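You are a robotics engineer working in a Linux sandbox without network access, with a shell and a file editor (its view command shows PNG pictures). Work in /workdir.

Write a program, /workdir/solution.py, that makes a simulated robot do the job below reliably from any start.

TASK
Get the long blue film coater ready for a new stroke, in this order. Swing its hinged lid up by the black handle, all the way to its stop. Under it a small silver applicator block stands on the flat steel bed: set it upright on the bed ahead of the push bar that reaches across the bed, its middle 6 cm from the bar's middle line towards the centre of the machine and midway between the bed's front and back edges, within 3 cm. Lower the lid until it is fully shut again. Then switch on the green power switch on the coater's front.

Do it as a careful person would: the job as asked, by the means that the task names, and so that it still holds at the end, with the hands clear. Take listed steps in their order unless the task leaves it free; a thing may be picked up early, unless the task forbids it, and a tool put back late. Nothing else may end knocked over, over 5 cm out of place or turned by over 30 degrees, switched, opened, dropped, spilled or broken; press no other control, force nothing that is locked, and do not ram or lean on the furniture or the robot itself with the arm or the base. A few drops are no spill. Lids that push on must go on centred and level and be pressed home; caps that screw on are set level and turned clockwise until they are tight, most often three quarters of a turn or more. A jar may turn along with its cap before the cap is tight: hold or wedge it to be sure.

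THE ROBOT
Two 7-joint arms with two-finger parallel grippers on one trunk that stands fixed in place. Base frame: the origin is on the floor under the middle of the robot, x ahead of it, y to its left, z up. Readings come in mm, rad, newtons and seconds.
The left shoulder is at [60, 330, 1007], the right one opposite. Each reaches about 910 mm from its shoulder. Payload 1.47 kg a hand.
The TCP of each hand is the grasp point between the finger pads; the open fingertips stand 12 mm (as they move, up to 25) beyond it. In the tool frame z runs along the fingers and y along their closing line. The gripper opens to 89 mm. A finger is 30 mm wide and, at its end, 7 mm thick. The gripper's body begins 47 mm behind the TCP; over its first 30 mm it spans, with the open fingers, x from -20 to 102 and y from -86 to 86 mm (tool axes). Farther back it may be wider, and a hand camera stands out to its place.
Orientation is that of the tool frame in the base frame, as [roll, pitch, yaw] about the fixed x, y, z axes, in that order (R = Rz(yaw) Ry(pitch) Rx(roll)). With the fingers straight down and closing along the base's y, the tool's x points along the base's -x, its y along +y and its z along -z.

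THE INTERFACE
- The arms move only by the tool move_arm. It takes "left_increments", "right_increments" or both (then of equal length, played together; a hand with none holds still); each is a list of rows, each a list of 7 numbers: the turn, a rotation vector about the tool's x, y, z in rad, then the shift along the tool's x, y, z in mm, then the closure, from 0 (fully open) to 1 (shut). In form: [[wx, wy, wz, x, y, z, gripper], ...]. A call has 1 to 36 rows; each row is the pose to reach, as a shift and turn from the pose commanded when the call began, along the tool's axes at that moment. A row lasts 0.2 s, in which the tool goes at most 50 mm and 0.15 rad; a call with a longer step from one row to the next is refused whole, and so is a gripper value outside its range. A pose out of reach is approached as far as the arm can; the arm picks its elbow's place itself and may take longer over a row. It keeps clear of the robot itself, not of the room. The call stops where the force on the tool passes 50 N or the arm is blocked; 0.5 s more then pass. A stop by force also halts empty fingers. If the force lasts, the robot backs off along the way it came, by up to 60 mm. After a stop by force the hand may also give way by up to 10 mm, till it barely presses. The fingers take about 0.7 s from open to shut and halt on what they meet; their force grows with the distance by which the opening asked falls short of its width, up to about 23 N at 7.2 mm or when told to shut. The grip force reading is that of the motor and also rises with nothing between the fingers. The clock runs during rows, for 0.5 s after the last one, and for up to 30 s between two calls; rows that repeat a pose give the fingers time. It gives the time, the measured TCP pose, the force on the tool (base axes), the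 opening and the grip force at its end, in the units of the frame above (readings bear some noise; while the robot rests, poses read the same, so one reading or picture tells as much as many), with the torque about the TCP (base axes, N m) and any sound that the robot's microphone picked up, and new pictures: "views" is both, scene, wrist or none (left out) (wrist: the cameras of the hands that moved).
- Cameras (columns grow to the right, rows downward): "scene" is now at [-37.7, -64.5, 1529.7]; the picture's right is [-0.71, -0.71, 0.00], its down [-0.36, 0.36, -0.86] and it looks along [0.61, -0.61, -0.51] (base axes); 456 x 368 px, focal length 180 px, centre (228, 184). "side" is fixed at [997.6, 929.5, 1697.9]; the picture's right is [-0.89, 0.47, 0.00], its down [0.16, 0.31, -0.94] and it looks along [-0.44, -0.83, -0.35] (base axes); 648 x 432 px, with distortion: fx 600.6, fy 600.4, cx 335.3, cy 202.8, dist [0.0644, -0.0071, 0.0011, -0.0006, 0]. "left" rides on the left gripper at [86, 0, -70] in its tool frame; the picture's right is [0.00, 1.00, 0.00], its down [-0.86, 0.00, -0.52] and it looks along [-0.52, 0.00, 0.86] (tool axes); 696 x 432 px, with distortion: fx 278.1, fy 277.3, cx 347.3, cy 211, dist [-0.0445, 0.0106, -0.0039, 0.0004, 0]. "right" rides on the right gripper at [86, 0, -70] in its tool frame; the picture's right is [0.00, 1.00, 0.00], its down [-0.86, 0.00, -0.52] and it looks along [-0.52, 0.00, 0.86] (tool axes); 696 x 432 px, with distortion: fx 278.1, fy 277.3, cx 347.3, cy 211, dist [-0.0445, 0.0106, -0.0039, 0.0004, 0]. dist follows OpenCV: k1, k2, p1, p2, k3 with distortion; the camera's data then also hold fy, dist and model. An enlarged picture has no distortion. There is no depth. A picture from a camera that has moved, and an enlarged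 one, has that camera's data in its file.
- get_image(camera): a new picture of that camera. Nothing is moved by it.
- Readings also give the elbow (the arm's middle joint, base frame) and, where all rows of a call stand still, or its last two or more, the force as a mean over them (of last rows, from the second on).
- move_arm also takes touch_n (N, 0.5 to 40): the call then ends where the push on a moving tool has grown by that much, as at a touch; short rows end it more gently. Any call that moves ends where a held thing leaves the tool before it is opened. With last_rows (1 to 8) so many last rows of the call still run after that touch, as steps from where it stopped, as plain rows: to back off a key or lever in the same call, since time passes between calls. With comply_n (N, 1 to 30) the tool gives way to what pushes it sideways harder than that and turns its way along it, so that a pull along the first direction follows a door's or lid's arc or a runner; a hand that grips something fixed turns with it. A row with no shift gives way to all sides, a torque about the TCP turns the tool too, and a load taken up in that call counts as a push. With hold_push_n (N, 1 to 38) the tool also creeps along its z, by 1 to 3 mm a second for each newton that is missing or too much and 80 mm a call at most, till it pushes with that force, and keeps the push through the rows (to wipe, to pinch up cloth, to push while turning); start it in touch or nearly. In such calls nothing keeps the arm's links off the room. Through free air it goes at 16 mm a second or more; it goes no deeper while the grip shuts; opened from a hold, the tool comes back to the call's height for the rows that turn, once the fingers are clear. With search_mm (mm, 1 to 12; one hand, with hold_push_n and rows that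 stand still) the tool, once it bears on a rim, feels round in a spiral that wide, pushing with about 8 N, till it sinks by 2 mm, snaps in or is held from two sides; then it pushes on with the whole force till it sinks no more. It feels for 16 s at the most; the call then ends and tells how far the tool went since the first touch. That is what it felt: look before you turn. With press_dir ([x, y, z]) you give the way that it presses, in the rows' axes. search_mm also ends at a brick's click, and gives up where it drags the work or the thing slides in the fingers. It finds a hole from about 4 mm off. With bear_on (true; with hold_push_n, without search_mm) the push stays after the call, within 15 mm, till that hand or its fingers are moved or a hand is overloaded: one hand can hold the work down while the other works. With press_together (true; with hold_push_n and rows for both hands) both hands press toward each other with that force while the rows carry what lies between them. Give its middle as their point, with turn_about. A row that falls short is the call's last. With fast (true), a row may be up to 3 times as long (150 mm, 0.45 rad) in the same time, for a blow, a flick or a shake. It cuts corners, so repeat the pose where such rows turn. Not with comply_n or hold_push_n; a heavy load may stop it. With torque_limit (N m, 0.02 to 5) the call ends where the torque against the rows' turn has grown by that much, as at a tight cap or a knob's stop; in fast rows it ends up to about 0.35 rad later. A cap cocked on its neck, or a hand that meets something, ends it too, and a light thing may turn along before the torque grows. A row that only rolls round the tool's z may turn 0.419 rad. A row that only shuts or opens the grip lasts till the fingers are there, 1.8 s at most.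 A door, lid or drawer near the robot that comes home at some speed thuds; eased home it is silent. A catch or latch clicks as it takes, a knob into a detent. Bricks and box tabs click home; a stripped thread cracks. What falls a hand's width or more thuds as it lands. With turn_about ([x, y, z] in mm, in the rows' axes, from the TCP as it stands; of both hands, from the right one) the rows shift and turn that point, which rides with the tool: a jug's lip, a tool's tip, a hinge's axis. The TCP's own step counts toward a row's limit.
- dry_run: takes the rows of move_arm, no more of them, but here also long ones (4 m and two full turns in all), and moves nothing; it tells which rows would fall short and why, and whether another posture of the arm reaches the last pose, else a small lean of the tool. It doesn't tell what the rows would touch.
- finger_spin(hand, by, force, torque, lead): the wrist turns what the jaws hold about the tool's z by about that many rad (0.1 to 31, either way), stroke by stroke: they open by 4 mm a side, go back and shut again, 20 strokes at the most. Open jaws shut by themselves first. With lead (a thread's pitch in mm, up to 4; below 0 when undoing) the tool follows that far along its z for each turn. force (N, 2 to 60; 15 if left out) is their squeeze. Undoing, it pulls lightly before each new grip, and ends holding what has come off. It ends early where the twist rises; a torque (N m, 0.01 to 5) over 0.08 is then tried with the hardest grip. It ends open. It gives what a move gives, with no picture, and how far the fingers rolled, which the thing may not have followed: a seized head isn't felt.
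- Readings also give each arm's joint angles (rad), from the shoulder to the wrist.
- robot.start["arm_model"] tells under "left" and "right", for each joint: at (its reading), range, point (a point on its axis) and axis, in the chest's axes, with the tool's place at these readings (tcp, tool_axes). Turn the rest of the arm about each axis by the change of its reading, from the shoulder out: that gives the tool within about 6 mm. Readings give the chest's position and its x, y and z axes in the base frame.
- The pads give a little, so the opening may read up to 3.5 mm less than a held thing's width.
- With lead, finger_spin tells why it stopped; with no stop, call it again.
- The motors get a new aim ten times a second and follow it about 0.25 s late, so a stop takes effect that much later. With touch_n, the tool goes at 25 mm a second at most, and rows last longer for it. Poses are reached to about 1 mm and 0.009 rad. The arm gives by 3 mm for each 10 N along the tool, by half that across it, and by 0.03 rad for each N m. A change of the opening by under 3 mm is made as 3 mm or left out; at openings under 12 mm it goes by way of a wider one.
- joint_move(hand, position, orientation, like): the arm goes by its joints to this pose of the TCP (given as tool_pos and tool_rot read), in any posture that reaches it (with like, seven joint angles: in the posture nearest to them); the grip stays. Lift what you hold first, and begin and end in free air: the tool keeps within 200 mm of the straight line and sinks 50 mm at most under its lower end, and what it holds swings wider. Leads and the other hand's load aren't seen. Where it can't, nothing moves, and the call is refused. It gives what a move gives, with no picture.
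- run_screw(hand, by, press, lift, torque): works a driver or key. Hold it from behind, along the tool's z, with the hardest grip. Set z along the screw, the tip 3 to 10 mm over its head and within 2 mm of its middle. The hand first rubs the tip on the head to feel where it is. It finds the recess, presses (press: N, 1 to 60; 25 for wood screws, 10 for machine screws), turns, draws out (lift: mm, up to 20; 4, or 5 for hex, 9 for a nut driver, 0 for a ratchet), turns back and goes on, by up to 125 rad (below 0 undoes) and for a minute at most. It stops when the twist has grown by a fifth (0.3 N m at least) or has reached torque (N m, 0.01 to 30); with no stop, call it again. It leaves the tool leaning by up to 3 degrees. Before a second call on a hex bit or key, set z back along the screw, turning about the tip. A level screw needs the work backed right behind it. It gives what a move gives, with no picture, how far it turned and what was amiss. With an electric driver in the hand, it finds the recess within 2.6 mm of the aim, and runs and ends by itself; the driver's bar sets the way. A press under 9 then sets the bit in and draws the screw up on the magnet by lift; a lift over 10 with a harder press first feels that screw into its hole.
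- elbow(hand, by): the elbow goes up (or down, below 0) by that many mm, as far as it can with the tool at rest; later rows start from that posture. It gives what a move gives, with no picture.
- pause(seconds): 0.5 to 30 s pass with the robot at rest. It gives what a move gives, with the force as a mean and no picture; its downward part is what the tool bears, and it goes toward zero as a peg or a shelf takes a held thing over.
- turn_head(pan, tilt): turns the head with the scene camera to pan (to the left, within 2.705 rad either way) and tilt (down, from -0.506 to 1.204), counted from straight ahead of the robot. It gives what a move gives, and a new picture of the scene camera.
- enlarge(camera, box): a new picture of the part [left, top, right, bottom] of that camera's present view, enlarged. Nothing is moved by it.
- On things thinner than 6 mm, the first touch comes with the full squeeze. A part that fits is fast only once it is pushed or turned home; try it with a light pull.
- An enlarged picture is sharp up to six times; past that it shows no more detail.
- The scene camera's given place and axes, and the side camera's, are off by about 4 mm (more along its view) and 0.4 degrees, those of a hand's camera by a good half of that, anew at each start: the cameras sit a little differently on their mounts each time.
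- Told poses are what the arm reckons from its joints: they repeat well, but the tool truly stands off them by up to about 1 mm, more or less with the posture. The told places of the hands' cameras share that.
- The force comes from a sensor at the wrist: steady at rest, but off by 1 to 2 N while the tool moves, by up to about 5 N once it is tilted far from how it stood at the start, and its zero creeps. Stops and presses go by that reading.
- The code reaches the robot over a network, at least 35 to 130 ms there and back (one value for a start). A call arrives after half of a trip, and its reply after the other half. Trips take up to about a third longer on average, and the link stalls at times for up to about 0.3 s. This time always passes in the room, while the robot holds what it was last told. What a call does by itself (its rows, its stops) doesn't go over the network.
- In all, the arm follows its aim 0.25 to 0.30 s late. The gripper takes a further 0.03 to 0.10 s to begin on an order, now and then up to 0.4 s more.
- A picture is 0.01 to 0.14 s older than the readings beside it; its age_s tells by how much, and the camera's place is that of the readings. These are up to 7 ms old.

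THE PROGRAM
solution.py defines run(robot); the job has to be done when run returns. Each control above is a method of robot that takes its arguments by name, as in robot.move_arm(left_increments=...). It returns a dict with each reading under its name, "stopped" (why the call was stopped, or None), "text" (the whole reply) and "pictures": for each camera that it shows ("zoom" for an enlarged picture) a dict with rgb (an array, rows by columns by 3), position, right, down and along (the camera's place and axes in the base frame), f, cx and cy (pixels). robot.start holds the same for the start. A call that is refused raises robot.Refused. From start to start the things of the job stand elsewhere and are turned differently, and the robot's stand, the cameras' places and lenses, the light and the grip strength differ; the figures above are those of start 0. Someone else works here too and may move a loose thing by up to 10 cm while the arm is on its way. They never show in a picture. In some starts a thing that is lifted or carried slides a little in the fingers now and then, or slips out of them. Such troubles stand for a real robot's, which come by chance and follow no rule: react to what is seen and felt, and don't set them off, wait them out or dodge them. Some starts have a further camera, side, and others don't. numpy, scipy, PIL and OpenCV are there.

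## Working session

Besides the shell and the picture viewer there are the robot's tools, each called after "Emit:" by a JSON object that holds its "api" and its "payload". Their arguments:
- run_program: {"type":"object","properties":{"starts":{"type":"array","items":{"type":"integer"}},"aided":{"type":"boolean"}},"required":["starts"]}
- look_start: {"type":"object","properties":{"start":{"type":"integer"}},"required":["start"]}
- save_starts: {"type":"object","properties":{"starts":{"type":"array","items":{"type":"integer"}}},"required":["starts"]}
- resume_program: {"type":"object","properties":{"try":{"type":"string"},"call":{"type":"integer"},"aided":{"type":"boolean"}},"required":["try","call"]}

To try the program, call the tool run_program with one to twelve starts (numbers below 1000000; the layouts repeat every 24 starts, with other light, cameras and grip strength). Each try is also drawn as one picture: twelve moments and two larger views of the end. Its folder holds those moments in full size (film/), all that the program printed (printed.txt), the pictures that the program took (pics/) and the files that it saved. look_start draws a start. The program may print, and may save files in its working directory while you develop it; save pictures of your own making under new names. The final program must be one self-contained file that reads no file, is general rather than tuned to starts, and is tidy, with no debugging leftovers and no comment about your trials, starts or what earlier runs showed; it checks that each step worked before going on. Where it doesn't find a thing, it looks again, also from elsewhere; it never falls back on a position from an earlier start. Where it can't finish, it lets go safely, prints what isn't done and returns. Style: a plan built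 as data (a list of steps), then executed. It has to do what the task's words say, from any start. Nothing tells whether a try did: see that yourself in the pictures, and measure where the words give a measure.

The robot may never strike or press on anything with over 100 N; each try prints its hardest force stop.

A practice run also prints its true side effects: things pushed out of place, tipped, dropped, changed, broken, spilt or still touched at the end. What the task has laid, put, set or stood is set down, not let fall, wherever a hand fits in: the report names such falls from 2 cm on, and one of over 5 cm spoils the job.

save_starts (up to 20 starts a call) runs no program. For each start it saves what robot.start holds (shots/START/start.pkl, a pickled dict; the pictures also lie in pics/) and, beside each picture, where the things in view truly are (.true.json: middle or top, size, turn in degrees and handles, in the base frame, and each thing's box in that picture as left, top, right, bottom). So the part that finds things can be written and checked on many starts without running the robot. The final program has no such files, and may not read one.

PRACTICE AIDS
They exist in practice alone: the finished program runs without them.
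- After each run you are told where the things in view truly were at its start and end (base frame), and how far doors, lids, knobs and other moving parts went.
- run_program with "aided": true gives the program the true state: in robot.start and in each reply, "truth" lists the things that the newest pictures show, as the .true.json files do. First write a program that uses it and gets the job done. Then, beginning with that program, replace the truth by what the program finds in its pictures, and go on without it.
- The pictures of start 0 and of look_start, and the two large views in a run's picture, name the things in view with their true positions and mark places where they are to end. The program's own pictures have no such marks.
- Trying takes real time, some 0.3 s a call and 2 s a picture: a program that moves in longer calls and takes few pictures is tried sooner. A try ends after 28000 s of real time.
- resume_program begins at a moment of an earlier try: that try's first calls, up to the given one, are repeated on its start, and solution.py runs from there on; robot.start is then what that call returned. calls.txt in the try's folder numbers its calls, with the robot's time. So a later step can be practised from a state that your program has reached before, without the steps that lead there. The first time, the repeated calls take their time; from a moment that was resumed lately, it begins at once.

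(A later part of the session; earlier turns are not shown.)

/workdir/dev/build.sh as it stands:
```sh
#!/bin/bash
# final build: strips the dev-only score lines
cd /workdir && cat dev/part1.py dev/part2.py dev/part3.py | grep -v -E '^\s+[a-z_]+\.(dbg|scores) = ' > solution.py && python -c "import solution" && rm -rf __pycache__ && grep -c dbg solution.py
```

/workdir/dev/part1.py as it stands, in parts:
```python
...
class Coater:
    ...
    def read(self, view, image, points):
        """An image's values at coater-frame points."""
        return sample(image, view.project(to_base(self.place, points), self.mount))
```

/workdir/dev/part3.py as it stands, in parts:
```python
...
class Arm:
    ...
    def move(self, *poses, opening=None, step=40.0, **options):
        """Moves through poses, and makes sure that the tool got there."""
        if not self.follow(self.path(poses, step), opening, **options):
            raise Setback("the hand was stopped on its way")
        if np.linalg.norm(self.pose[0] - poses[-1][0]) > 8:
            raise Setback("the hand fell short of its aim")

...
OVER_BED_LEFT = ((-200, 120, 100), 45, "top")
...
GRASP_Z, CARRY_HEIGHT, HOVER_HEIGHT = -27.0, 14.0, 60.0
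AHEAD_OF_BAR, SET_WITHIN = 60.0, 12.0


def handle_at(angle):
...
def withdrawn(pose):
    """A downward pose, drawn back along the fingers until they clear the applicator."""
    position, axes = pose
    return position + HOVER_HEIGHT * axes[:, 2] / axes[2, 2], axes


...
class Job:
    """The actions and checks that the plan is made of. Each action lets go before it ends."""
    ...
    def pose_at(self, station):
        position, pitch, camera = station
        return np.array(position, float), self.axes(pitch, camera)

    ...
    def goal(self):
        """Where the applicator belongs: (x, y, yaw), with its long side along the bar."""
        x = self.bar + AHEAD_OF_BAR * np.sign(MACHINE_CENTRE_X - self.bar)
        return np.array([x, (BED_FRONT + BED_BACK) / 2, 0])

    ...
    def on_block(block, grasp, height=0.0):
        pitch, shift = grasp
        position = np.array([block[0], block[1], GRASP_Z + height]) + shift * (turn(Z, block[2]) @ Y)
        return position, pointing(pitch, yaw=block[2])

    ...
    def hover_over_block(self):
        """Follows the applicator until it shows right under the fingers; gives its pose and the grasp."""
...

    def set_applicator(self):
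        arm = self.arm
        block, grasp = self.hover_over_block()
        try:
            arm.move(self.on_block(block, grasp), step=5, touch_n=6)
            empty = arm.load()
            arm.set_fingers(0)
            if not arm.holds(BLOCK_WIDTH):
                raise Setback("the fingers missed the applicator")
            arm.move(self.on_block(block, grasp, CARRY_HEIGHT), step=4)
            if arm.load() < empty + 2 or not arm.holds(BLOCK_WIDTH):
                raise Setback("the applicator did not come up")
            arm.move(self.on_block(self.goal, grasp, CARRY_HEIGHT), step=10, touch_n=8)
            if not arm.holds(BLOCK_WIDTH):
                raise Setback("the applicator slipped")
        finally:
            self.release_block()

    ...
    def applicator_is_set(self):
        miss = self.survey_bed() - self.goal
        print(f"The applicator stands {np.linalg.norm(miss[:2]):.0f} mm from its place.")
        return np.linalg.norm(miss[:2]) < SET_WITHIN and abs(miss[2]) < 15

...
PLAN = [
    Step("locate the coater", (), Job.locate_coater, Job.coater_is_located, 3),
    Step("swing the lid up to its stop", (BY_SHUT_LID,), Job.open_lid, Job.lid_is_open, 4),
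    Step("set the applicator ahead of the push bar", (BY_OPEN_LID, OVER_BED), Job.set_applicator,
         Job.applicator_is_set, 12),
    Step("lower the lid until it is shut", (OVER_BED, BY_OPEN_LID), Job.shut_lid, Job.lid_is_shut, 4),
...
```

```bash
cd /workdir && python - <<'E'
p='dev/part3.py'; s=open(p).read()
s=s.replace('''AHEAD_OF_BAR, SET_WITHIN = 60.0, 12.0
''','''AHEAD_OF_BAR, SET_WITHIN = 60.0, 12.0
GRASP_ROOM = 51.0  # nearer than this to the bar's middle line, no finger fits behind the applicator
''')
old='''    def set_applicator(self):
        arm = self.arm
        block, grasp = self.hover_over_block()
        try:
'''
new='''    def slide_block(self, block, pitch, distance):
        """Hooks the shut fingers into the hollow applicator and moves them that far along the bed."""
        arm = self.arm
        position, axes = self.on_block(block, (pitch, 0), CARRY_HEIGHT)
        arm.move(withdrawn((position, axes)), opening=0)
        try:
            arm.move((position, axes), step=5, touch_n=6)
            arm.move((position + distance * X, axes), step=5, touch_n=10)
        finally:
            arm.move(withdrawn(arm.pose), step=15)
            arm.move(self.pose_at(OVER_BED_LEFT))

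    def set_applicator(self):
        arm = self.arm
        block, grasp = self.hover_over_block()
        if abs(block[0] - self.bar) < GRASP_ROOM:
            self.slide_block(block, grasp[0], np.copysign(35, block[0] - self.bar))
            block, grasp = self.hover_over_block()
        try:
'''
assert old in s
s=s.replace(old,new)
open(p,'w').write(s)
E
cat > dev/fault3.py <<'E'


# ---- dev: leave the block at awkward places first
_goal = Job.goal.fget; _fake = {'g': None}; _n = [0]
Job.goal = property(lambda s: _goal(s) if _fake['g'] is None else np.array(_fake['g'], float))
_set = Job.set_applicator
FAKES = [(-200, 282, 0), (-170, 100, -5), (-300, 245, 0), 'push', None, (-300, 140, 4), 'push']
def _s(self):
    f = FAKES[_n[0]] if _n[0] < len(FAKES) else None; _n[0] += 1
    print("staging", f)
    if f == 'push':
        block, grasp = self.hover_over_block()
        self.slide_block(block, grasp[0], -326 - 8 - block[0]); return
    _fake['g'] = f
    try: _set(self)
    finally: _fake['g'] = None
def _chk(self):
    return Job.applicator_is_set(self) and _n[0] > len(FAKES)
PLAN[2] = PLAN[2]._replace(action=_s, check=_chk, tries=20)
E
cat dev/part1.py dev/part2.py dev/part3.py dev/fault3.py dev/wrap.py > solution.py; python -c "import solution"; rm -rf __pycache__
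```

```text
(no output)
```

Emit:
{"api": "run_program", "payload": {"starts": [2,9,7], "aided": true}}

```text
start 2: the program ran to its end; ended at 333 s after 187 calls; force stops 0; side effects: none; picture: runs/023_start2/film.png
truly, at the start (base frame, mm): film coater lid middle [610.0, -547.0, 1128.0], turned to -0.0 degrees (shut 0.0, open 75.0); film coater power switch middle [601.0, -219.0, 892.0], turned to -12.0 degrees (shut -12.0, open 12.0); film coater speed dial middle [341.0, -468.0, 906.0], turned to 0.0 degrees (shut 0.0, open 120.0); film coater home button middle [412.0, -400.0, 885.0], slid to -0.0 (shut 0.0, open 2.0); film coater coat button middle [443.0, -369.0, 885.0], slid to -0.0 (shut 0.0, open 2.0); film coater vacuum button middle [473.0, -339.0, 885.0], slid to -0.0 (shut 0.0, open 2.0); film coater heat button middle [543.0, -272.0, 874.0], slid to -0.0 (shut 0.0, open 2.0)
truly, at the end (base frame, mm): film coater lid middle [610.0, -547.0, 1128.0], turned to -0.0 degrees (shut 0.0, open 75.0); film coater power switch middle [601.0, -219.0, 892.0], turned to 12.0 degrees (shut -12.0, open 12.0); film coater coat button middle [443.0, -369.0, 885.0], slid to -0.0 (shut 0.0, open 2.0); film coater home button middle [412.0, -400.0, 885.0], slid to -0.0 (shut 0.0, open 2.0); film coater speed dial middle [341.0, -468.0, 906.0], turned to 0.0 degrees (shut 0.0, open 120.0); film coater vacuum button middle [473.0, -339.0, 885.0], slid to -0.0 (shut 0.0, open 2.0); film coater heat button middle [543.0, -272.0, 874.0], slid to -0.0 (shut 0.0, open 2.0)
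truly, parts that move: film coater lid turns from 0 (shut) to 75 (open) degrees: -0 at the start, -0 to 75 on the way, -0 at the end; film coater power switch turns from -12 (shut) to 12 (open) degrees: -12 at the start, -12 to 12 on the way, 12 at the end; film coater speed dial turns from 0 (shut) to 120 (open) degrees: 0 at the start, 0 to 0 on the way, 0 at the end; film coater home button slides from 0 (shut) to 2 (open) mm: -0 at the start, -0 to -0 on the way, -0 at the end; film coater coat button slides from 0 (shut) to 2 (open) mm: -0 at the start, -0 to -0 on the way, -0 at the end; film coater vacuum button slides from 0 (shut) to 2 (open) mm: -0 at the start, -0 to -0 on the way, -0 at the end; film coater heat button slides from 0 (shut) to 2 (open) mm: -0 at the start, -0 to -0 on the way, -0 at the end; film coater push bar slides from 0 (shut) to 200 (open) mm: 0 at the start, 0 to 0 on the way, -0 at the end
Done: locate the coater.
Done: swing the lid up to its stop.
staging (-200, 282, 0)
Could not yet set the applicator ahead of the push bar: the hand was stopped on its way.
staging (-170, 100, -5)
The applicator stands 160 mm from its place.
Could not yet set the applicator ahead of the push bar: the check failed.
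staging (-300, 245, 0)
The applicator stands 55 mm from its place.
Could not yet set the applicator ahead of the push bar: the check failed.
staging push
Could not yet set the applicator ahead of the push bar: the hand fell short of its aim.
staging None
The applicator stands 1 mm from its place.
Could not yet set the applicator ahead of the push bar: the check failed.
staging (-300, 140, 4)
The applicator stands 50 mm from its place.
Could not yet set the applicator ahead of the push bar: the check failed.
staging push
The applicator stands 56 mm from its place.
Could not yet set the applicator ahead of the push bar: the check failed.
staging None
The applicator stands 0 mm from its place.
Done: set the applicator ahead of the push bar.
Done: lower the lid until it is shut.
Done: switch on the power.

start 9: the program ran to its end; ended at 324 s after 195 calls; force stops 0; side effects: none; picture: runs/023_start9/film.png
truly, at the start (base frame, mm): film coater lid middle [618.0, 539.0, 1128.0], turned to -0.0 degrees (shut 0.0, open 75.0); film coater power switch middle [290.0, 530.0, 892.0], turned to -12.0 degrees (shut -12.0, open 12.0); film coater vacuum button middle [410.0, 403.0, 885.0], slid to -0.0 (shut 0.0, open 2.0); film coater coat button middle [440.0, 372.0, 885.0], slid to -0.0 (shut 0.0, open 2.0); film coater home button middle [470.0, 342.0, 885.0], slid to -0.0 (shut 0.0, open 2.0); film coater heat button middle [343.0, 472.0, 874.0], slid to -0.0 (shut 0.0, open 2.0); film coater speed dial middle [539.0, 270.0, 906.0], turned to 0.0 degrees (shut 0.0, open 120.0)
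truly, at the end (base frame, mm): film coater lid middle [618.0, 539.0, 1128.0], turned to -0.0 degrees (shut 0.0, open 75.0); film coater power switch middle [290.0, 530.0, 892.0], turned to 12.0 degrees (shut -12.0, open 12.0); film coater coat button middle [440.0, 372.0, 885.0], slid to -0.0 (shut 0.0, open 2.0); film coater home button middle [470.0, 342.0, 885.0], slid to -0.0 (shut 0.0, open 2.0); film coater vacuum button middle [410.0, 403.0, 885.0], slid to -0.0 (shut 0.0, open 2.0); film coater speed dial middle [539.0, 270.0, 906.0], turned to 0.0 degrees (shut 0.0, open 120.0); film coater heat button middle [343.0, 472.0, 874.0], slid to -0.0 (shut 0.0, open 2.0)
truly, parts that move: film coater lid turns from 0 (shut) to 75 (open) degrees: -0 at the start, -0 to 75 on the way, -0 at the end; film coater power switch turns from -12 (shut) to 12 (open) degrees: -12 at the start, -12 to 12 on the way, 12 at the end; film coater vacuum button slides from 0 (shut) to 2 (open) mm: -0 at the start, -0 to -0 on the way, -0 at the end; film coater coat button slides from 0 (shut) to 2 (open) mm: -0 at the start, -0 to -0 on the way, -0 at the end; film coater home button slides from 0 (shut) to 2 (open) mm: -0 at the start, -0 to -0 on the way, -0 at the end; film coater heat button slides from 0 (shut) to 2 (open) mm: -0 at the start, -0 to -0 on the way, -0 at the end; film coater speed dial turns from 0 (shut) to 120 (open) degrees: 0 at the start, 0 to 0 on the way, 0 at the end; film coater push bar slides from 0 (shut) to 200 (open) mm: 0 at the start, 0 to 0 on the way, -0 at the end
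Done: locate the coater.
Done: swing the lid up to its stop.
staging (-200, 282, 0)
Could not yet set the applicator ahead of the push bar: the hand was stopped on its way.
staging (-170, 100, -5)
The applicator stands 160 mm from its place.
Could not yet set the applicator ahead of the push bar: the check failed.
staging (-300, 245, 0)
The applicator stands 52 mm from its place.
Could not yet set the applicator ahead of the push bar: the check failed.
staging push
The applicator stands 56 mm from its place.
Could not yet set the applicator ahead of the push bar: the check failed.
staging None
The applicator stands 2 mm from its place.
Could not yet set the applicator ahead of the push bar: the check failed.
staging (-300, 140, 4)
The applicator stands 51 mm from its place.
Could not yet set the applicator ahead of the push bar: the check failed.
staging push
The applicator stands 58 mm from its place.
Could not yet set the applicator ahead of the push bar: the check failed.
staging None
The applicator stands 1 mm from its place.
Done: set the applicator ahead of the push bar.
Done: lower the lid until it is shut.
Done: switch on the power.

start 7: the program ran to its end; ended at 336 s after 193 calls; force stops 0; side effects: none; picture: runs/023_start7/film.png
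truly, at the start (base frame, mm): film coater lid middle [575.0, -582.0, 1128.0], turned to -0.0 degrees (shut 0.0, open 75.0); film coater power switch middle [566.0, -255.0, 892.0], turned to -12.0 degrees (shut -12.0, open 12.0); film coater coat button middle [407.0, -405.0, 885.0], slid to -0.0 (shut 0.0, open 2.0); film coater home button middle [377.0, -435.0, 885.0], slid to -0.0 (shut 0.0, open 2.0); film coater vacuum button middle [438.0, -374.0, 885.0], slid to -0.0 (shut 0.0, open 2.0); film coater speed dial middle [306.0, -504.0, 906.0], turned to 0.0 degrees (shut 0.0, open 120.0); film coater heat button middle [507.0, -308.0, 874.0], slid to -0.0 (shut 0.0, open 2.0)
truly, at the end (base frame, mm): film coater lid middle [575.0, -582.0, 1128.0], turned to -0.0 degrees (shut 0.0, open 75.0); film coater power switch middle [566.0, -255.0, 892.0], turned to 12.0 degrees (shut -12.0, open 12.0); film coater coat button middle [407.0, -405.0, 885.0], slid to -0.0 (shut 0.0, open 2.0); film coater home button middle [377.0, -435.0, 885.0], slid to -0.0 (shut 0.0, open 2.0); film coater vacuum button middle [438.0, -374.0, 885.0], slid to -0.0 (shut 0.0, open 2.0); film coater speed dial middle [306.0, -504.0, 906.0], turned to 0.0 degrees (shut 0.0, open 120.0); film coater heat button middle [507.0, -308.0, 874.0], slid to -0.0 (shut 0.0, open 2.0)
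truly, parts that move: film coater lid turns from 0 (shut) to 75 (open) degrees: -0 at the start, -0 to 75 on the way, -0 at the end; film coater power switch turns from -12 (shut) to 12 (open) degrees: -12 at the start, -12 to 12 on the way, 12 at the end; film coater coat button slides from 0 (shut) to 2 (open) mm: -0 at the start, -0 to -0 on the way, -0 at the end; film coater home button slides from 0 (shut) to 2 (open) mm: -0 at the start, -0 to -0 on the way, -0 at the end; film coater vacuum button slides from 0 (shut) to 2 (open) mm: -0 at the start, -0 to -0 on the way, -0 at the end; film coater speed dial turns from 0 (shut) to 120 (open) degrees: 0 at the start, 0 to 0 on the way, 0 at the end; film coater heat button slides from 0 (shut) to 2 (open) mm: -0 at the start, -0 to -0 on the way, -0 at the end; film coater push bar slides from 0 (shut) to 200 (open) mm: 0 at the start, 0 to 0 on the way, -0 at the end
Done: locate the coater.
Done: swing the lid up to its stop.
staging (-200, 282, 0)
Could not yet set the applicator ahead of the push bar: the hand was stopped on its way.
staging (-170, 100, -5)
The applicator stands 159 mm from its place.
Could not yet set the applicator ahead of the push bar: the check failed.
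staging (-300, 245, 0)
The applicator stands 54 mm from its place.
Could not yet set the applicator ahead of the push bar: the check failed.
staging push
Could not yet set the applicator ahead of the push bar: the hand fell short of its aim.
staging None
The applicator stands 5 mm from its place.
Could not yet set the applicator ahead of the push bar: the check failed.
staging (-300, 140, 4)
The applicator stands 51 mm from its place.
Could not yet set the applicator ahead of the push bar: the check failed.
staging push
The applicator stands 56 mm from its place.
Could not yet set the applicator ahead of the push bar: the check failed.
staging None
The applicator stands 2 mm from its place.
Done: set the applicator ahead of the push bar.
Done: lower the lid until it is shut.
Done: switch on the power.
```

```bash
cd /workdir && awk '/Done: swing/{f=1} /staging \(-300, 245/{f=0} f' runs/023_start7/log.txt | cut -c1-165 | grep -v -E " fit |find_bar" | head -42; echo ======; awk '/staging push/{f=1} /staging \(-300, 140/{f=0;exit} f' runs/023_start2/log.txt | cut -c1-165 | grep -v -E " fit "
```

```text
## Done: swing the lid up to its stop.
22 move_ 4 t 38.5 p [  0.3 110.3 299.8] F [0.2 1.2 0.3] w 37.3 q [ 0.5 -0.5 -0.5  1.7 -1.   1.2 -0.7]  
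23 move_ 14 t 41.9 p [-100.2   69.2  170.1] F [-0.1  0.9  0.5] w 37.3 q [ 0.3 -0.4 -0.2  2.  -0.9  1.1  1.2]  
## staging (-200, 282, 0)
24 move_ 1 t 43.2 p [-100.2   70.3  169.9] F [-0.3  0.4  0.4] w 88.8 q [ 0.3 -0.4 -0.2  2.  -0.9  1.1  1.2]  
    25 find_block [-262.   257.     0.5] [-262.   257.     0.5] 0.77 0.43 true [-258.8  258.6  -41. ] -0.0
26 move_ 4 t 45.9 p [-199.8  119.9  101.2] F [0.3 0.4 0.2] w 88.8 q [ 0.4  0.  -0.3  1.7 -0.7  1.   1.1]  
27 move_ 4 t 48.2 p [-261.9  219.    31.7] F [ 0.1  0.1 -0.4] w 73.9 q [ 0.1  0.6 -0.3  1.  -0.2  1.1  0.8]  
    28 find_block [-261.   257.    -0.5] [-261.   257.    -0.5] 0.69 0.40 true [-258.8  258.6  -41. ] -0.0
29 move_ 14 t 52.0 p [-261.1  257.2  -26.8] F [0.1 0.3 0.1] w 73.9 q [ 0.1  0.7 -0.3  1.  -0.2  1.   0.8]  
30 move_ 3 t 53.2 p [-261.   257.1  -26.8] F [0.1 0.2 0.1] w 73.9 q [ 0.1  0.7 -0.3  1.  -0.2  1.   0.8]  
31 move_ 2 t 55.5 p [-260.7  257.2  -26.5] F [ 0.8 -0.5  0.5] w 50.2 q [ 0.1  0.7 -0.3  1.  -0.2  1.   0.8]  
32 move_ 4 t 56.8 p [-261.2  257.1  -13.5] F [ 0.1 -0.1 -5.6] w 50.2 q [ 0.1  0.7 -0.3  1.  -0.2  1.1  0.8]  
33 move_ 3 t 58.0 p [-261.4  257.4  -13.9] F [ 0.1  0.1 -5.5] w 50.2 q [ 0.1  0.7 -0.3  1.  -0.2  1.1  0.8]  
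34 move_ 7 t 60.2 p [-233.2  266.4  -13.7] F [ 1.1 -5.  -4.3] w 50.2 q [ 0.1  0.6 -0.3  1.1 -0.2  1.   0.7] stopped in row 5 (right hand): the force on the tool chan
35 move_ 13 t 61.5 p [-233.9  266.7  -15.2] F [ 0.7 -2.5 -5.6] w 50.2 q [ 0.1  0.6 -0.3  1.1 -0.2  1.   0.7] stopped in row 4 (right hand): the force on the tool cha
36 move_ 2 t 62.7 p [-234.   268.2  -14.9] F [-0.2  0.4 -0.1] w 74.9 q [ 0.1  0.6 -0.3  1.1 -0.2  1.   0.7]  
37 move_ 5 t 64.2 p [-234.   230.1   45.1] F [0.  0.4 0. ] w 74.9 q [ 0.1  0.5 -0.3  1.1 -0.2  1.1  0.7]  
38 move_ 4 t 65.7 p [-200.1  119.9  100.2] F [-0.3  0.6  0.5] w 74.9 q [ 0.4  0.  -0.3  1.7 -0.7  1.   1.1]  
## Could not yet set the applicator ahead of the push bar: the hand was stopped on its way.
## staging (-170, 100, -5)
39 move_ 4 t 67.8 p [-100.7   71.   170.3] F [0.  0.7 0.3] w 88.8 q [ 0.3 -0.4 -0.2  1.9 -0.9  1.1  1.1]  
    40 find_block [-238.   268.     0.5] [-238.   268.     0.5] 0.67 0.44 true [-234.1  267.7  -38.9] -1.0
41 move_ 4 t 70.8 p [-198.6  119.9  101.6] F [-0.2  0.6  0.1] w 88.8 q [ 0.3 -0.  -0.3  1.7 -0.7  1.   1.1]  
42 move_ 4 t 72.3 p [-237.6  230.4   31.1] F [ 0.1  0.3 -0.5] w 74.9 q [ 0.1  0.5 -0.3  1.1 -0.2  1.1  0.7]  
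    43 find_block [-237.   266.    -1.5] [-237.   266.    -1.5] 0.76 0.50 true [-234.1  267.7  -38.9] -1.0
44 move_ 14 t 76.8 p [-237.7  266.   -26.9] F [ 0.2  0.2 -0.2] w 74.9 q [ 0.1  0.6 -0.3  1.1 -0.2  1.   0.8]  
45 move_ 3 t 78.0 p [-237.7  266.   -26.6] F [ 0.   0.  -0.1] w 74.9 q [ 0.1  0.6 -0.3  1.1 -0.2  1.   0.8]  
46 move_ 2 t 79.3 p [-237.5  266.   -26.5] F [ 1.6 -0.4  0. ] w 50.2 q [ 0.1  0.6 -0.3  1.1 -0.2  1.   0.8]  
47 move_ 4 t 80.7 p [-237.5  265.7  -12.8] F [ 0.1 -1.5 -5.2] w 50.2 q [ 0.1  0.6 -0.3  1.1 -0.2  1.   0.8]  
48 move_ 3 t 81.8 p [-237.4  265.8  -12.8] F [-0.9 -2.2 -5.4] w 50.2 q [ 0.1  0.6 -0.3  1.1 -0.2  1.   0.8]  
49 move_ 18 t 89.6 p [-170.6   99.5  -13.2] F [ 0.1 -0.  -5.5] w 50.2 q [ 0.3 -0.  -0.3  1.9 -0.5  1.   1.1]  
50 move_ 14 t 92.8 p [-170.4   99.5  -26.8] F [-0.  -0.1 -3.6] w 50.2 q [ 0.3  0.  -0.3  1.9 -0.5  0.9  1.2] stopped in row 13 (right hand): the force on the tool ch
51 move_ 2 t 93.9 p [-170.4   99.5  -26.7] F [ 0.   0.1 -0.3] w 74.9 q [ 0.3  0.  -0.3  1.9 -0.5  0.9  1.2]  
52 move_ 5 t 95.6 p [-174.5   61.6   34. ] F [ 0.1  0.3 -0.2] w 74.9 q [ 0.3 -0.1 -0.2  1.8 -0.5  1.1  1.2]  
53 move_ 3 t 96.8 p [-200.2  121.3   99.4] F [-0.1  0.7  0.1] w 74.9 q [ 0.3  0.  -0.2  1.7 -0.7  1.   1.1]  
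54 move_ 4 t 98.3 p [-99.   69.3 169.5] F [0.  0.7 0.4] w 88.8 q [ 0.3 -0.4 -0.2  2.  -0.9  1.   1.1]  
    55 find_block [-172.   101.    -4.5] [-172.   101.    -4.5] 0.80 0.37 true [-169.8  101.5  -41.8] -5.0
## The applicator stands 159 mm from its place.
## Could not yet set the applicator ahead of the push bar: the check failed.
======
## staging push
77 move_ 1 t 136.4 p [-99.8  70.  169.5] F [0.5 0.5 0. ] w 88.7 q [ 0.4 -0.3 -0.2  1.8 -0.9  1.1  1.2]  
    78 find_bar -364.0 [-364.0, 0.93, 0.79, 0.43]
    78 find_block [-300.   245.     0.5] [-300.   245.     0.5] 0.73 0.39 true [-299.1  245.3  -41.3] -0.0
79 move_ 4 t 139.4 p [-199.3  121.1  101. ] F [0.4 0.4 0.1] w 88.7 q [ 0.3  0.2 -0.2  1.5 -0.7  1.1  1.1]  
80 move_ 4 t 141.0 p [-300.2  178.2   34.1] F [ 0.1  0.4 -0.4] w 73.4 q [ 0.2  0.7 -0.2  0.9 -0.4  1.2  1. ]  
    81 find_block [-300.   246.     0.5] [-300.   246.     0.5] 0.79 0.48 true [-299.1  245.3  -41.3] -0.0
82 move_ 1 t 143.1 p [-300.   195.3   45.3] F [0.2 0.2 0.1] w 0.0 q [ 0.2  0.8 -0.2  0.7 -0.4  1.2  0.9]  
83 move_ 16 t 146.9 p [-299.   245.7  -12. ] F [0.4 0.4 0.1] w 0.0 q [ 0.1  1.  -0.2  0.4 -0.3  1.2  0.9]  
84 move_ 8 t 147.7 p [-300.1  245.5  -12.9] F [ 0.4  0.1 -0.1] w 0.0 q [ 0.1  1.  -0.2  0.4 -0.3  1.2  0.9]  
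85 move_ 6 t 150.2 p [-299.3  195.3   47.4] F [0.2 0.5 0. ] w 0.0 q [ 0.2  0.8 -0.2  0.6 -0.4  1.3  0.9]  
86 move_ 4 t 152.4 p [-200.3  121.    98.6] F [ 0.4  0.6 -0.4] w 0.0 q [ 0.4  0.1 -0.3  1.5 -0.6  1.1  1.1]  
## Could not yet set the applicator ahead of the push bar: the hand fell short of its aim.
## staging None
87 move_ 4 t 153.9 p [-100.2   68.8  170.9] F [0.4 0.4 0.1] w 88.4 q [ 0.4 -0.3 -0.2  1.8 -0.9  1.1  1.2]  
    88 find_bar -364.0 [-364.0, 0.93, 0.79, 0.15]
    88 find_block [-300.   245.     0.5] [-300.   245.     0.5] 0.73 0.36 true [-299.1  245.3  -41.3] -0.0
89 move_ 4 t 157.0 p [-199.4  119.2  101.2] F [0.4 0.5 0. ] w 88.4 q [ 0.4  0.1 -0.3  1.5 -0.6  1.1  1.1]  
90 move_ 4 t 159.3 p [-299.   179.3   33.6] F [ 0.4  0.4 -0.1] w 74.5 q [ 0.3  0.7 -0.2  0.9 -0.4  1.2  1. ]  
    91 find_block [-300.   246.     0.5] [-300.   246.     0.5] 0.82 0.45 true [-299.1  245.3  -41.3] -0.0
92 move_ 16 t 164.5 p [-301.2  229.7  -28.8] F [0.4 0.2 0.1] w 74.5 q [ 0.2  0.8 -0.2  0.8 -0.4  1.   1. ]  
93 move_ 3 t 165.7 p [-301.1  229.8  -28.5] F [0.4 0.4 0. ] w 74.5 q [ 0.2  0.8 -0.2  0.8 -0.4  1.   1. ]  
94 move_ 2 t 167.4 p [-300.9  229.9  -28.3] F [0.4 0.3 0.6] w 50.0 q [ 0.2  0.8 -0.2  0.8 -0.4  1.   1. ]  
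95 move_ 4 t 168.8 p [-299.1  230.2  -13.7] F [ 0.4  0.5 -5.3] w 50.0 q [ 0.2  0.8 -0.2  0.7 -0.4  1.1  0.9]  
96 move_ 3 t 170.0 p [-299.3  230.2  -14. ] F [ 0.4  0.4 -5.5] w 50.0 q [ 0.2  0.8 -0.2  0.7 -0.4  1.1  0.9]  
97 move_ 6 t 172.8 p [-304.5  174.7  -12.9] F [ 0.2  0.4 -5.8] w 50.0 q [ 0.3  0.6 -0.3  1.1 -0.5  1.   1.1]  
98 move_ 14 t 176.4 p [-305.   174.5  -28.2] F [ 0.8 -0.5 -2.5] w 50.0 q [ 0.3  0.6 -0.3  1.1 -0.5  1.   1.1] stopped in row 14 (right hand): the force on the tool c
99 move_ 2 t 177.6 p [-305.   174.6  -28.2] F [ 0.2  0.5 -0.1] w 64.9 q [ 0.3  0.6 -0.3  1.1 -0.5  1.   1.1]  
100 move_ 6 t 179.5 p [-304.3  123.6   31.9] F [ 0.3  0.4 -0.1] w 64.9 q [ 0.4  0.5 -0.3  1.1 -0.5  1.1  1.1]  
101 move_ 4 t 181.1 p [-200.2  120.2  100.1] F [0.3 0.4 0.3] w 64.9 q [ 0.4  0.2 -0.3  1.5 -0.6  1.1  1.1]  
102 move_ 4 t 183.2 p [-100.7   69.8  169.3] F [ 0.5  0.6 -0.2] w 88.7 q [ 0.4 -0.3 -0.2  1.8 -0.9  1.1  1.2]  
    103 find_bar -364.0 [-364.0, 0.92, 0.8, 0.31]
    103 find_block [-305.  191.    0.] [-305.  191.    0.] 0.72 0.35 true [-304.7  190.1  -41.3] -0.0
## The applicator stands 1 mm from its place.
## Could not yet set the applicator ahead of the push bar: the check failed.
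```

```bash
cd /workdir && for s in 2 7; do tac runs/023_start$s/log.txt | awk '{print} /staging None/{exit}' | tac | head -24 | cut -c1-150 | grep -v -E " fit "; echo ====; done; awk '/staging None/{f=1} f' runs/023_start9/log.txt | head -20 | cut -c1-150 | grep -v " fit "; grep -h find_bar runs/023_start*/log.txt | awk '{print $3,$5}' | sort | uniq -c | sort -k3 -n | head -8
```

```text
## staging None
133 move_ 1 t 234.2 p [-100.4   69.9  169.1] F [ 0.3  0.4 -0.2] w 88.7 q [ 0.5 -0.3 -0.3  1.8 -0.9  1.1  1.2]  
    134 find_bar None [-363.5, 0.3, 0.78, 0.28]
    134 find_block [-328.   139.     0.5] [-328.   139.     0.5] 0.85 0.31 true [-328.1  137.1  -41.3] -0.0
135 move_ 4 t 236.5 p [-200.2  119.8   99.3] F [ 0.2  0.5 -0.2] w 88.7 q [ 0.4  0.1 -0.3  1.5 -0.6  1.1  1.1]  
136 move_ 4 t 238.7 p [-326.8  102.    35.2] F [0.4 0.5 0.2] w 58.1 q [ 0.4  0.7 -0.2  0.8 -0.3  1.4  1. ]  
    137 find_block [-329.  139.    0.] [-329.  139.    0.] 0.71 0.35 true [-328.1  137.1  -41.3] -0.0
138 move_ 1 t 240.0 p [-329.   102.    44.9] F [ 0.3  0.6 -0.4] w 0.0 q [ 0.3  0.8 -0.2  0.6 -0.3  1.4  1. ]  
139 move_ 14 t 244.2 p [-329.7  138.3  -12.3] F [0.4 0.5 0.1] w 0.0 q [ 0.3  0.8 -0.2  0.8 -0.3  1.3  1. ]  
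140 move_ 8 t 246.4 p [-294.6  138.7  -12.4] F [-1.3  0.6  0. ] w 0.0 q [ 0.3  0.6 -0.2  1.1 -0.3  1.1  1. ]  
141 move_ 5 t 248.0 p [-294.3  101.1   47.5] F [0.4 0.4 0. ] w 0.0 q [ 0.4  0.5 -0.2  1.  -0.4  1.3  1. ]  
142 move_ 3 t 249.3 p [-200.   120.1  100. ] F [0.5 0.5 0.4] w 0.0 q [ 0.4  0.2 -0.3  1.5 -0.6  1.1  1.1]  
143 move_ 4 t 250.9 p [-99.9  69.2 170.4] F [ 0.4  0.5 -0.1] w 88.7 q [ 0.5 -0.3 -0.3  1.8 -1.   1.1  1.2]  
    144 find_bar -363.5 [-363.5, 0.91, 0.81, 0.13]
    144 find_block [-300.  141.    0.] [-300.  141.    0.] 0.71 0.32 true [-299.8  138.5  -41.3] -1.0
145 move_ 4 t 253.3 p [-199.6  120.7   98.3] F [ 0.3  0.6 -0.2] w 88.7 q [ 0.5  0.2 -0.4  1.5 -0.6  1.1  1.1]  
146 move_ 4 t 255.6 p [-299.   103.8   34.9] F [0.1 0.4 0.1] w 72.8 q [ 0.4  0.6 -0.3  1.  -0.3  1.3  1. ]  
    147 find_block [-301.   140.    -1.5] [-301.   140.    -1.5] 0.71 0.39 true [-299.8  138.5  -41.3] -1.0
148 move_ 15 t 260.3 p [-302.1  138.9  -28.4] F [0.4 0.4 0.3] w 72.8 q [ 0.3  0.6 -0.3  1.1 -0.3  1.1  1. ]  
149 move_ 3 t 261.5 p [-302.1  139.   -28.3] F [0.4 0.4 0.2] w 72.8 q [ 0.3  0.6 -0.3  1.1 -0.3  1.1  1. ]  
150 move_ 2 t 262.9 p [-302.4  139.3  -28. ] F [1.6 0.1 0.2] w 50.0 q [ 0.3  0.6 -0.3  1.1 -0.3  1.1  1. ]  
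151 move_ 4 t 264.4 p [-301.1  139.5  -14.1] F [ 0.3  0.3 -5.2] w 50.0 q [ 0.3  0.6 -0.3  1.  -0.3  1.2  1. ]  
====
## staging None
139 move_ 1 t 240.9 p [-99.9  69.4 170.2] F [0.2 0.8 0.4] w 88.8 q [ 0.5 -0.4 -0.3  2.  -1.   1.1  1.2]  
    140 find_bar None [-362.5, 0.32, 0.67, 0.18]
    140 find_block [-328.   139.     0.5] [-328.   139.     0.5] 0.90 0.37 true [-326.8  138.2  -41.6] -0.0
141 move_ 4 t 243.8 p [-199.8  119.5  100.6] F [-0.1  0.2  0.2] w 88.8 q [ 0.5  0.  -0.4  1.7 -0.7  1.   1.1]  
142 move_ 4 t 245.5 p [-327.8  100.9   34.3] F [0.4 0.3 0.1] w 57.8 q [ 0.4  0.4 -0.3  1.2 -0.3  1.2  1. ]  
    143 find_block [-330.  138.    0.] [-330.  138.    0.] 0.72 0.32 true [-326.8  138.2  -41.6] -0.0
144 move_ 1 t 247.8 p [-330.9  101.1   46.4] F [ 0.2  0.2 -0.2] w 0.0 q [ 0.4  0.5 -0.3  1.1 -0.3  1.3  1. ]  
145 move_ 14 t 251.2 p [-329.9  138.7  -12.9] F [0.3 0.4 0.2] w 0.0 q [ 0.4  0.5 -0.3  1.2 -0.3  1.1  1. ]  
146 move_ 7 t 253.1 p [-295.3  138.3  -13.4] F [-1.8  0.1 -0.1] w 0.0 q [ 0.4  0.4 -0.3  1.4 -0.3  1.   1. ]  
147 move_ 5 t 254.7 p [-294.8  100.1   47.7] F [-0.1  0.3  0.1] w 0.0 q [ 0.4  0.3 -0.3  1.3 -0.4  1.2  1. ]  
148 move_ 3 t 255.8 p [-200.7  119.8   99. ] F [-0.1  0.2  0.4] w 0.0 q [ 0.5  0.  -0.4  1.7 -0.7  1.   1.1]  
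149 move_ 4 t 257.3 p [-99.2  69.4 170.7] F [0.2 0.6 0.4] w 88.8 q [ 0.5 -0.4 -0.3  1.9 -1.   1.1  1.2]  
    150 find_bar -363.0 [-363.0, 0.95, 0.68, 0.23]
    150 find_block [-301.  138.    0.] [-301.  138.    0.] 0.71 0.39 true [-299.9  138.2  -41.6] -0.0
151 move_ 4 t 259.6 p [-199.7  120.4   99.6] F [-0.1  0.3  0. ] w 88.8 q [ 0.5  0.  -0.4  1.7 -0.7  1.   1.1]  
152 move_ 4 t 261.1 p [-301.6   99.7   32. ] F [0.  0.3 0. ] w 69.6 q [ 0.5  0.4 -0.4  1.3 -0.3  1.2  1. ]  
    153 find_block [-302.   138.    -0.5] [-302.   138.    -0.5] 0.72 0.42 true [-299.9  138.2  -41.6] -0.0
154 move_ 15 t 265.3 p [-301.3  137.6  -25.2] F [ 0.1 -0.1  0. ] w 69.6 q [ 0.4  0.4 -0.4  1.4 -0.3  1.   1. ]  
155 move_ 3 t 266.4 p [-301.2  137.6  -25.4] F [ 0.1  0.4 -0.2] w 69.6 q [ 0.4  0.4 -0.4  1.4 -0.3  1.   1. ]  
156 move_ 2 t 268.1 p [-301.7  137.8  -25.3] F [0.1 1.2 0.7] w 50.2 q [ 0.4  0.4 -0.4  1.4 -0.3  1.   1. ]  
157 move_ 4 t 269.4 p [-302.   138.2  -13.4] F [-0.1  0.4 -5.6] w 50.2 q [ 0.4  0.4 -0.4  1.3 -0.3  1.   1. ]  
====
## staging None
86 move_ 1 t 148.6 p [-99.7  69.9 170.6] F [-0.2 -0.6 -0.5] w 88.7 q [-0.4 -0.7  0.1  2.2 -0.5  0.8  0.7]  
    87 find_bar None [-362.5, 0.4, 0.76, 0.06]
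    87 find_block [-329.   241.     0.5] [-329.   241.     0.5] 0.76 0.40 true [-327.2  243.6  -40.9] 0.1
88 move_ 4 t 150.6 p [-200.9  119.8  100.3] F [-0.1 -0.4 -0.3] w 88.7 q [-0.3 -0.6 -0.2  2.3 -0.4  0.7  0.4]  
89 move_ 5 t 152.3 p [-329.2  203.6   33.6] F [ 0.  -0.1 -0.7] w 57.6 q [-0.2 -0.2 -0.7  2.  -0.1  0.8 -0. ]  
    90 find_block [-329.   241.    -1.5] [-329.   241.    -1.5] 0.69 0.39 true [-327.2  243.6  -40.9] 0.1
91 move_ 1 t 154.2 p [-329.8  203.3   46.6] F [-0.4 -0.2 -0.5] w 0.0 q [-0.2 -0.2 -0.7  2.  -0.1  0.8 -0.1]  
92 move_ 15 t 157.8 p [-328.8  241.2  -13.1] F [ 0.  -0.4 -0.4] w 0.0 q [-0.2 -0.  -0.8  2.   0.1  0.6 -0.2]  
93 move_ 7 t 159.7 p [-295.   241.4  -12.2] F [-2.2  0.4  0. ] w 0.0 q [-0.1 -0.1 -0.7  2.   0.   0.6 -0.1]  
94 move_ 5 t 161.3 p [-295.1  204.    47.7] F [-0.2  0.1 -0.3] w 0.0 q [-0.2 -0.2 -0.6  2.  -0.1  0.8 -0. ]  
95 move_ 4 t 162.7 p [-199.5  119.9   98.8] F [ 0.2 -0.5 -0.7] w 0.0 q [-0.3 -0.6 -0.3  2.3 -0.5  0.7  0.5]  
96 move_ 4 t 164.0 p [-101.4   69.6  171.1] F [-0.4 -0.1 -0.8] w 88.7 q [-0.3 -0.7  0.   2.2 -0.6  0.8  0.7]  
    97 find_bar -364.0 [-364.0, 0.96, 0.78, 0.42]
    97 find_block [-300.   242.    -1.5] [-300.   242.    -1.5] 0.67 0.40 true [-298.9  243.6  -41. ] -1.9
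98 move_ 4 t 166.2 p [-198.1  121.   100.1] F [ 0.1 -0.4 -0.2] w 88.7 q [-0.3 -0.6 -0.3  2.3 -0.5  0.7  0.5]  
99 move_ 4 t 167.7 p [-302.4  204.2   33.5] F [ 0.1 -0.2 -0.4] w 73.6 q [-0.1 -0.2 -0.7  2.  -0.2  0.8 -0. ]  
    100 find_block [-300.  242.   -3.] [-300.  242.   -3.] 0.70 0.39 true [-298.9  243.6  -41. ] -1.9
      1 None 0.27,
      1 None 0.28,
      2 None 0.3,
      1 None 0.32,
      1 None 0.34,
      1 None 0.37,
      1 None 0.4,
      1 -365.5 0.67,
```

```bash
cd /workdir && bash dev/build.sh; cp solution.py dev/final_v2.py; md5sum solution.py; diff dev/final_v1.py solution.py
```

```text
0
b6ec338e9ef1d3b0d788b63a8d2296fe  solution.py
565a566
> GRASP_ROOM = 51.0  # nearer than this to the bar's middle line, no finger fits behind the applicator
784a786,797
>     def slide_block(self, block, pitch, distance):
>         """Hooks the shut fingers into the hollow applicator and moves them that far along the bed."""
>         arm = self.arm
>         position, axes = self.on_block(block, (pitch, 0), CARRY_HEIGHT)
>         arm.move(withdrawn((position, axes)), opening=0)
>         try:
>             arm.move((position, axes), step=5, touch_n=6)
>             arm.move((position + distance * X, axes), step=5, touch_n=10)
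>         finally:
>             arm.move(withdrawn(arm.pose), step=15)
>             arm.move(self.pose_at(OVER_BED_LEFT))
> 
787a801,803
>         if abs(block[0] - self.bar) < GRASP_ROOM:
>             self.slide_block(block, grasp[0], np.copysign(35, block[0] - self.bar))
>             block, grasp = self.hover_over_block()
```

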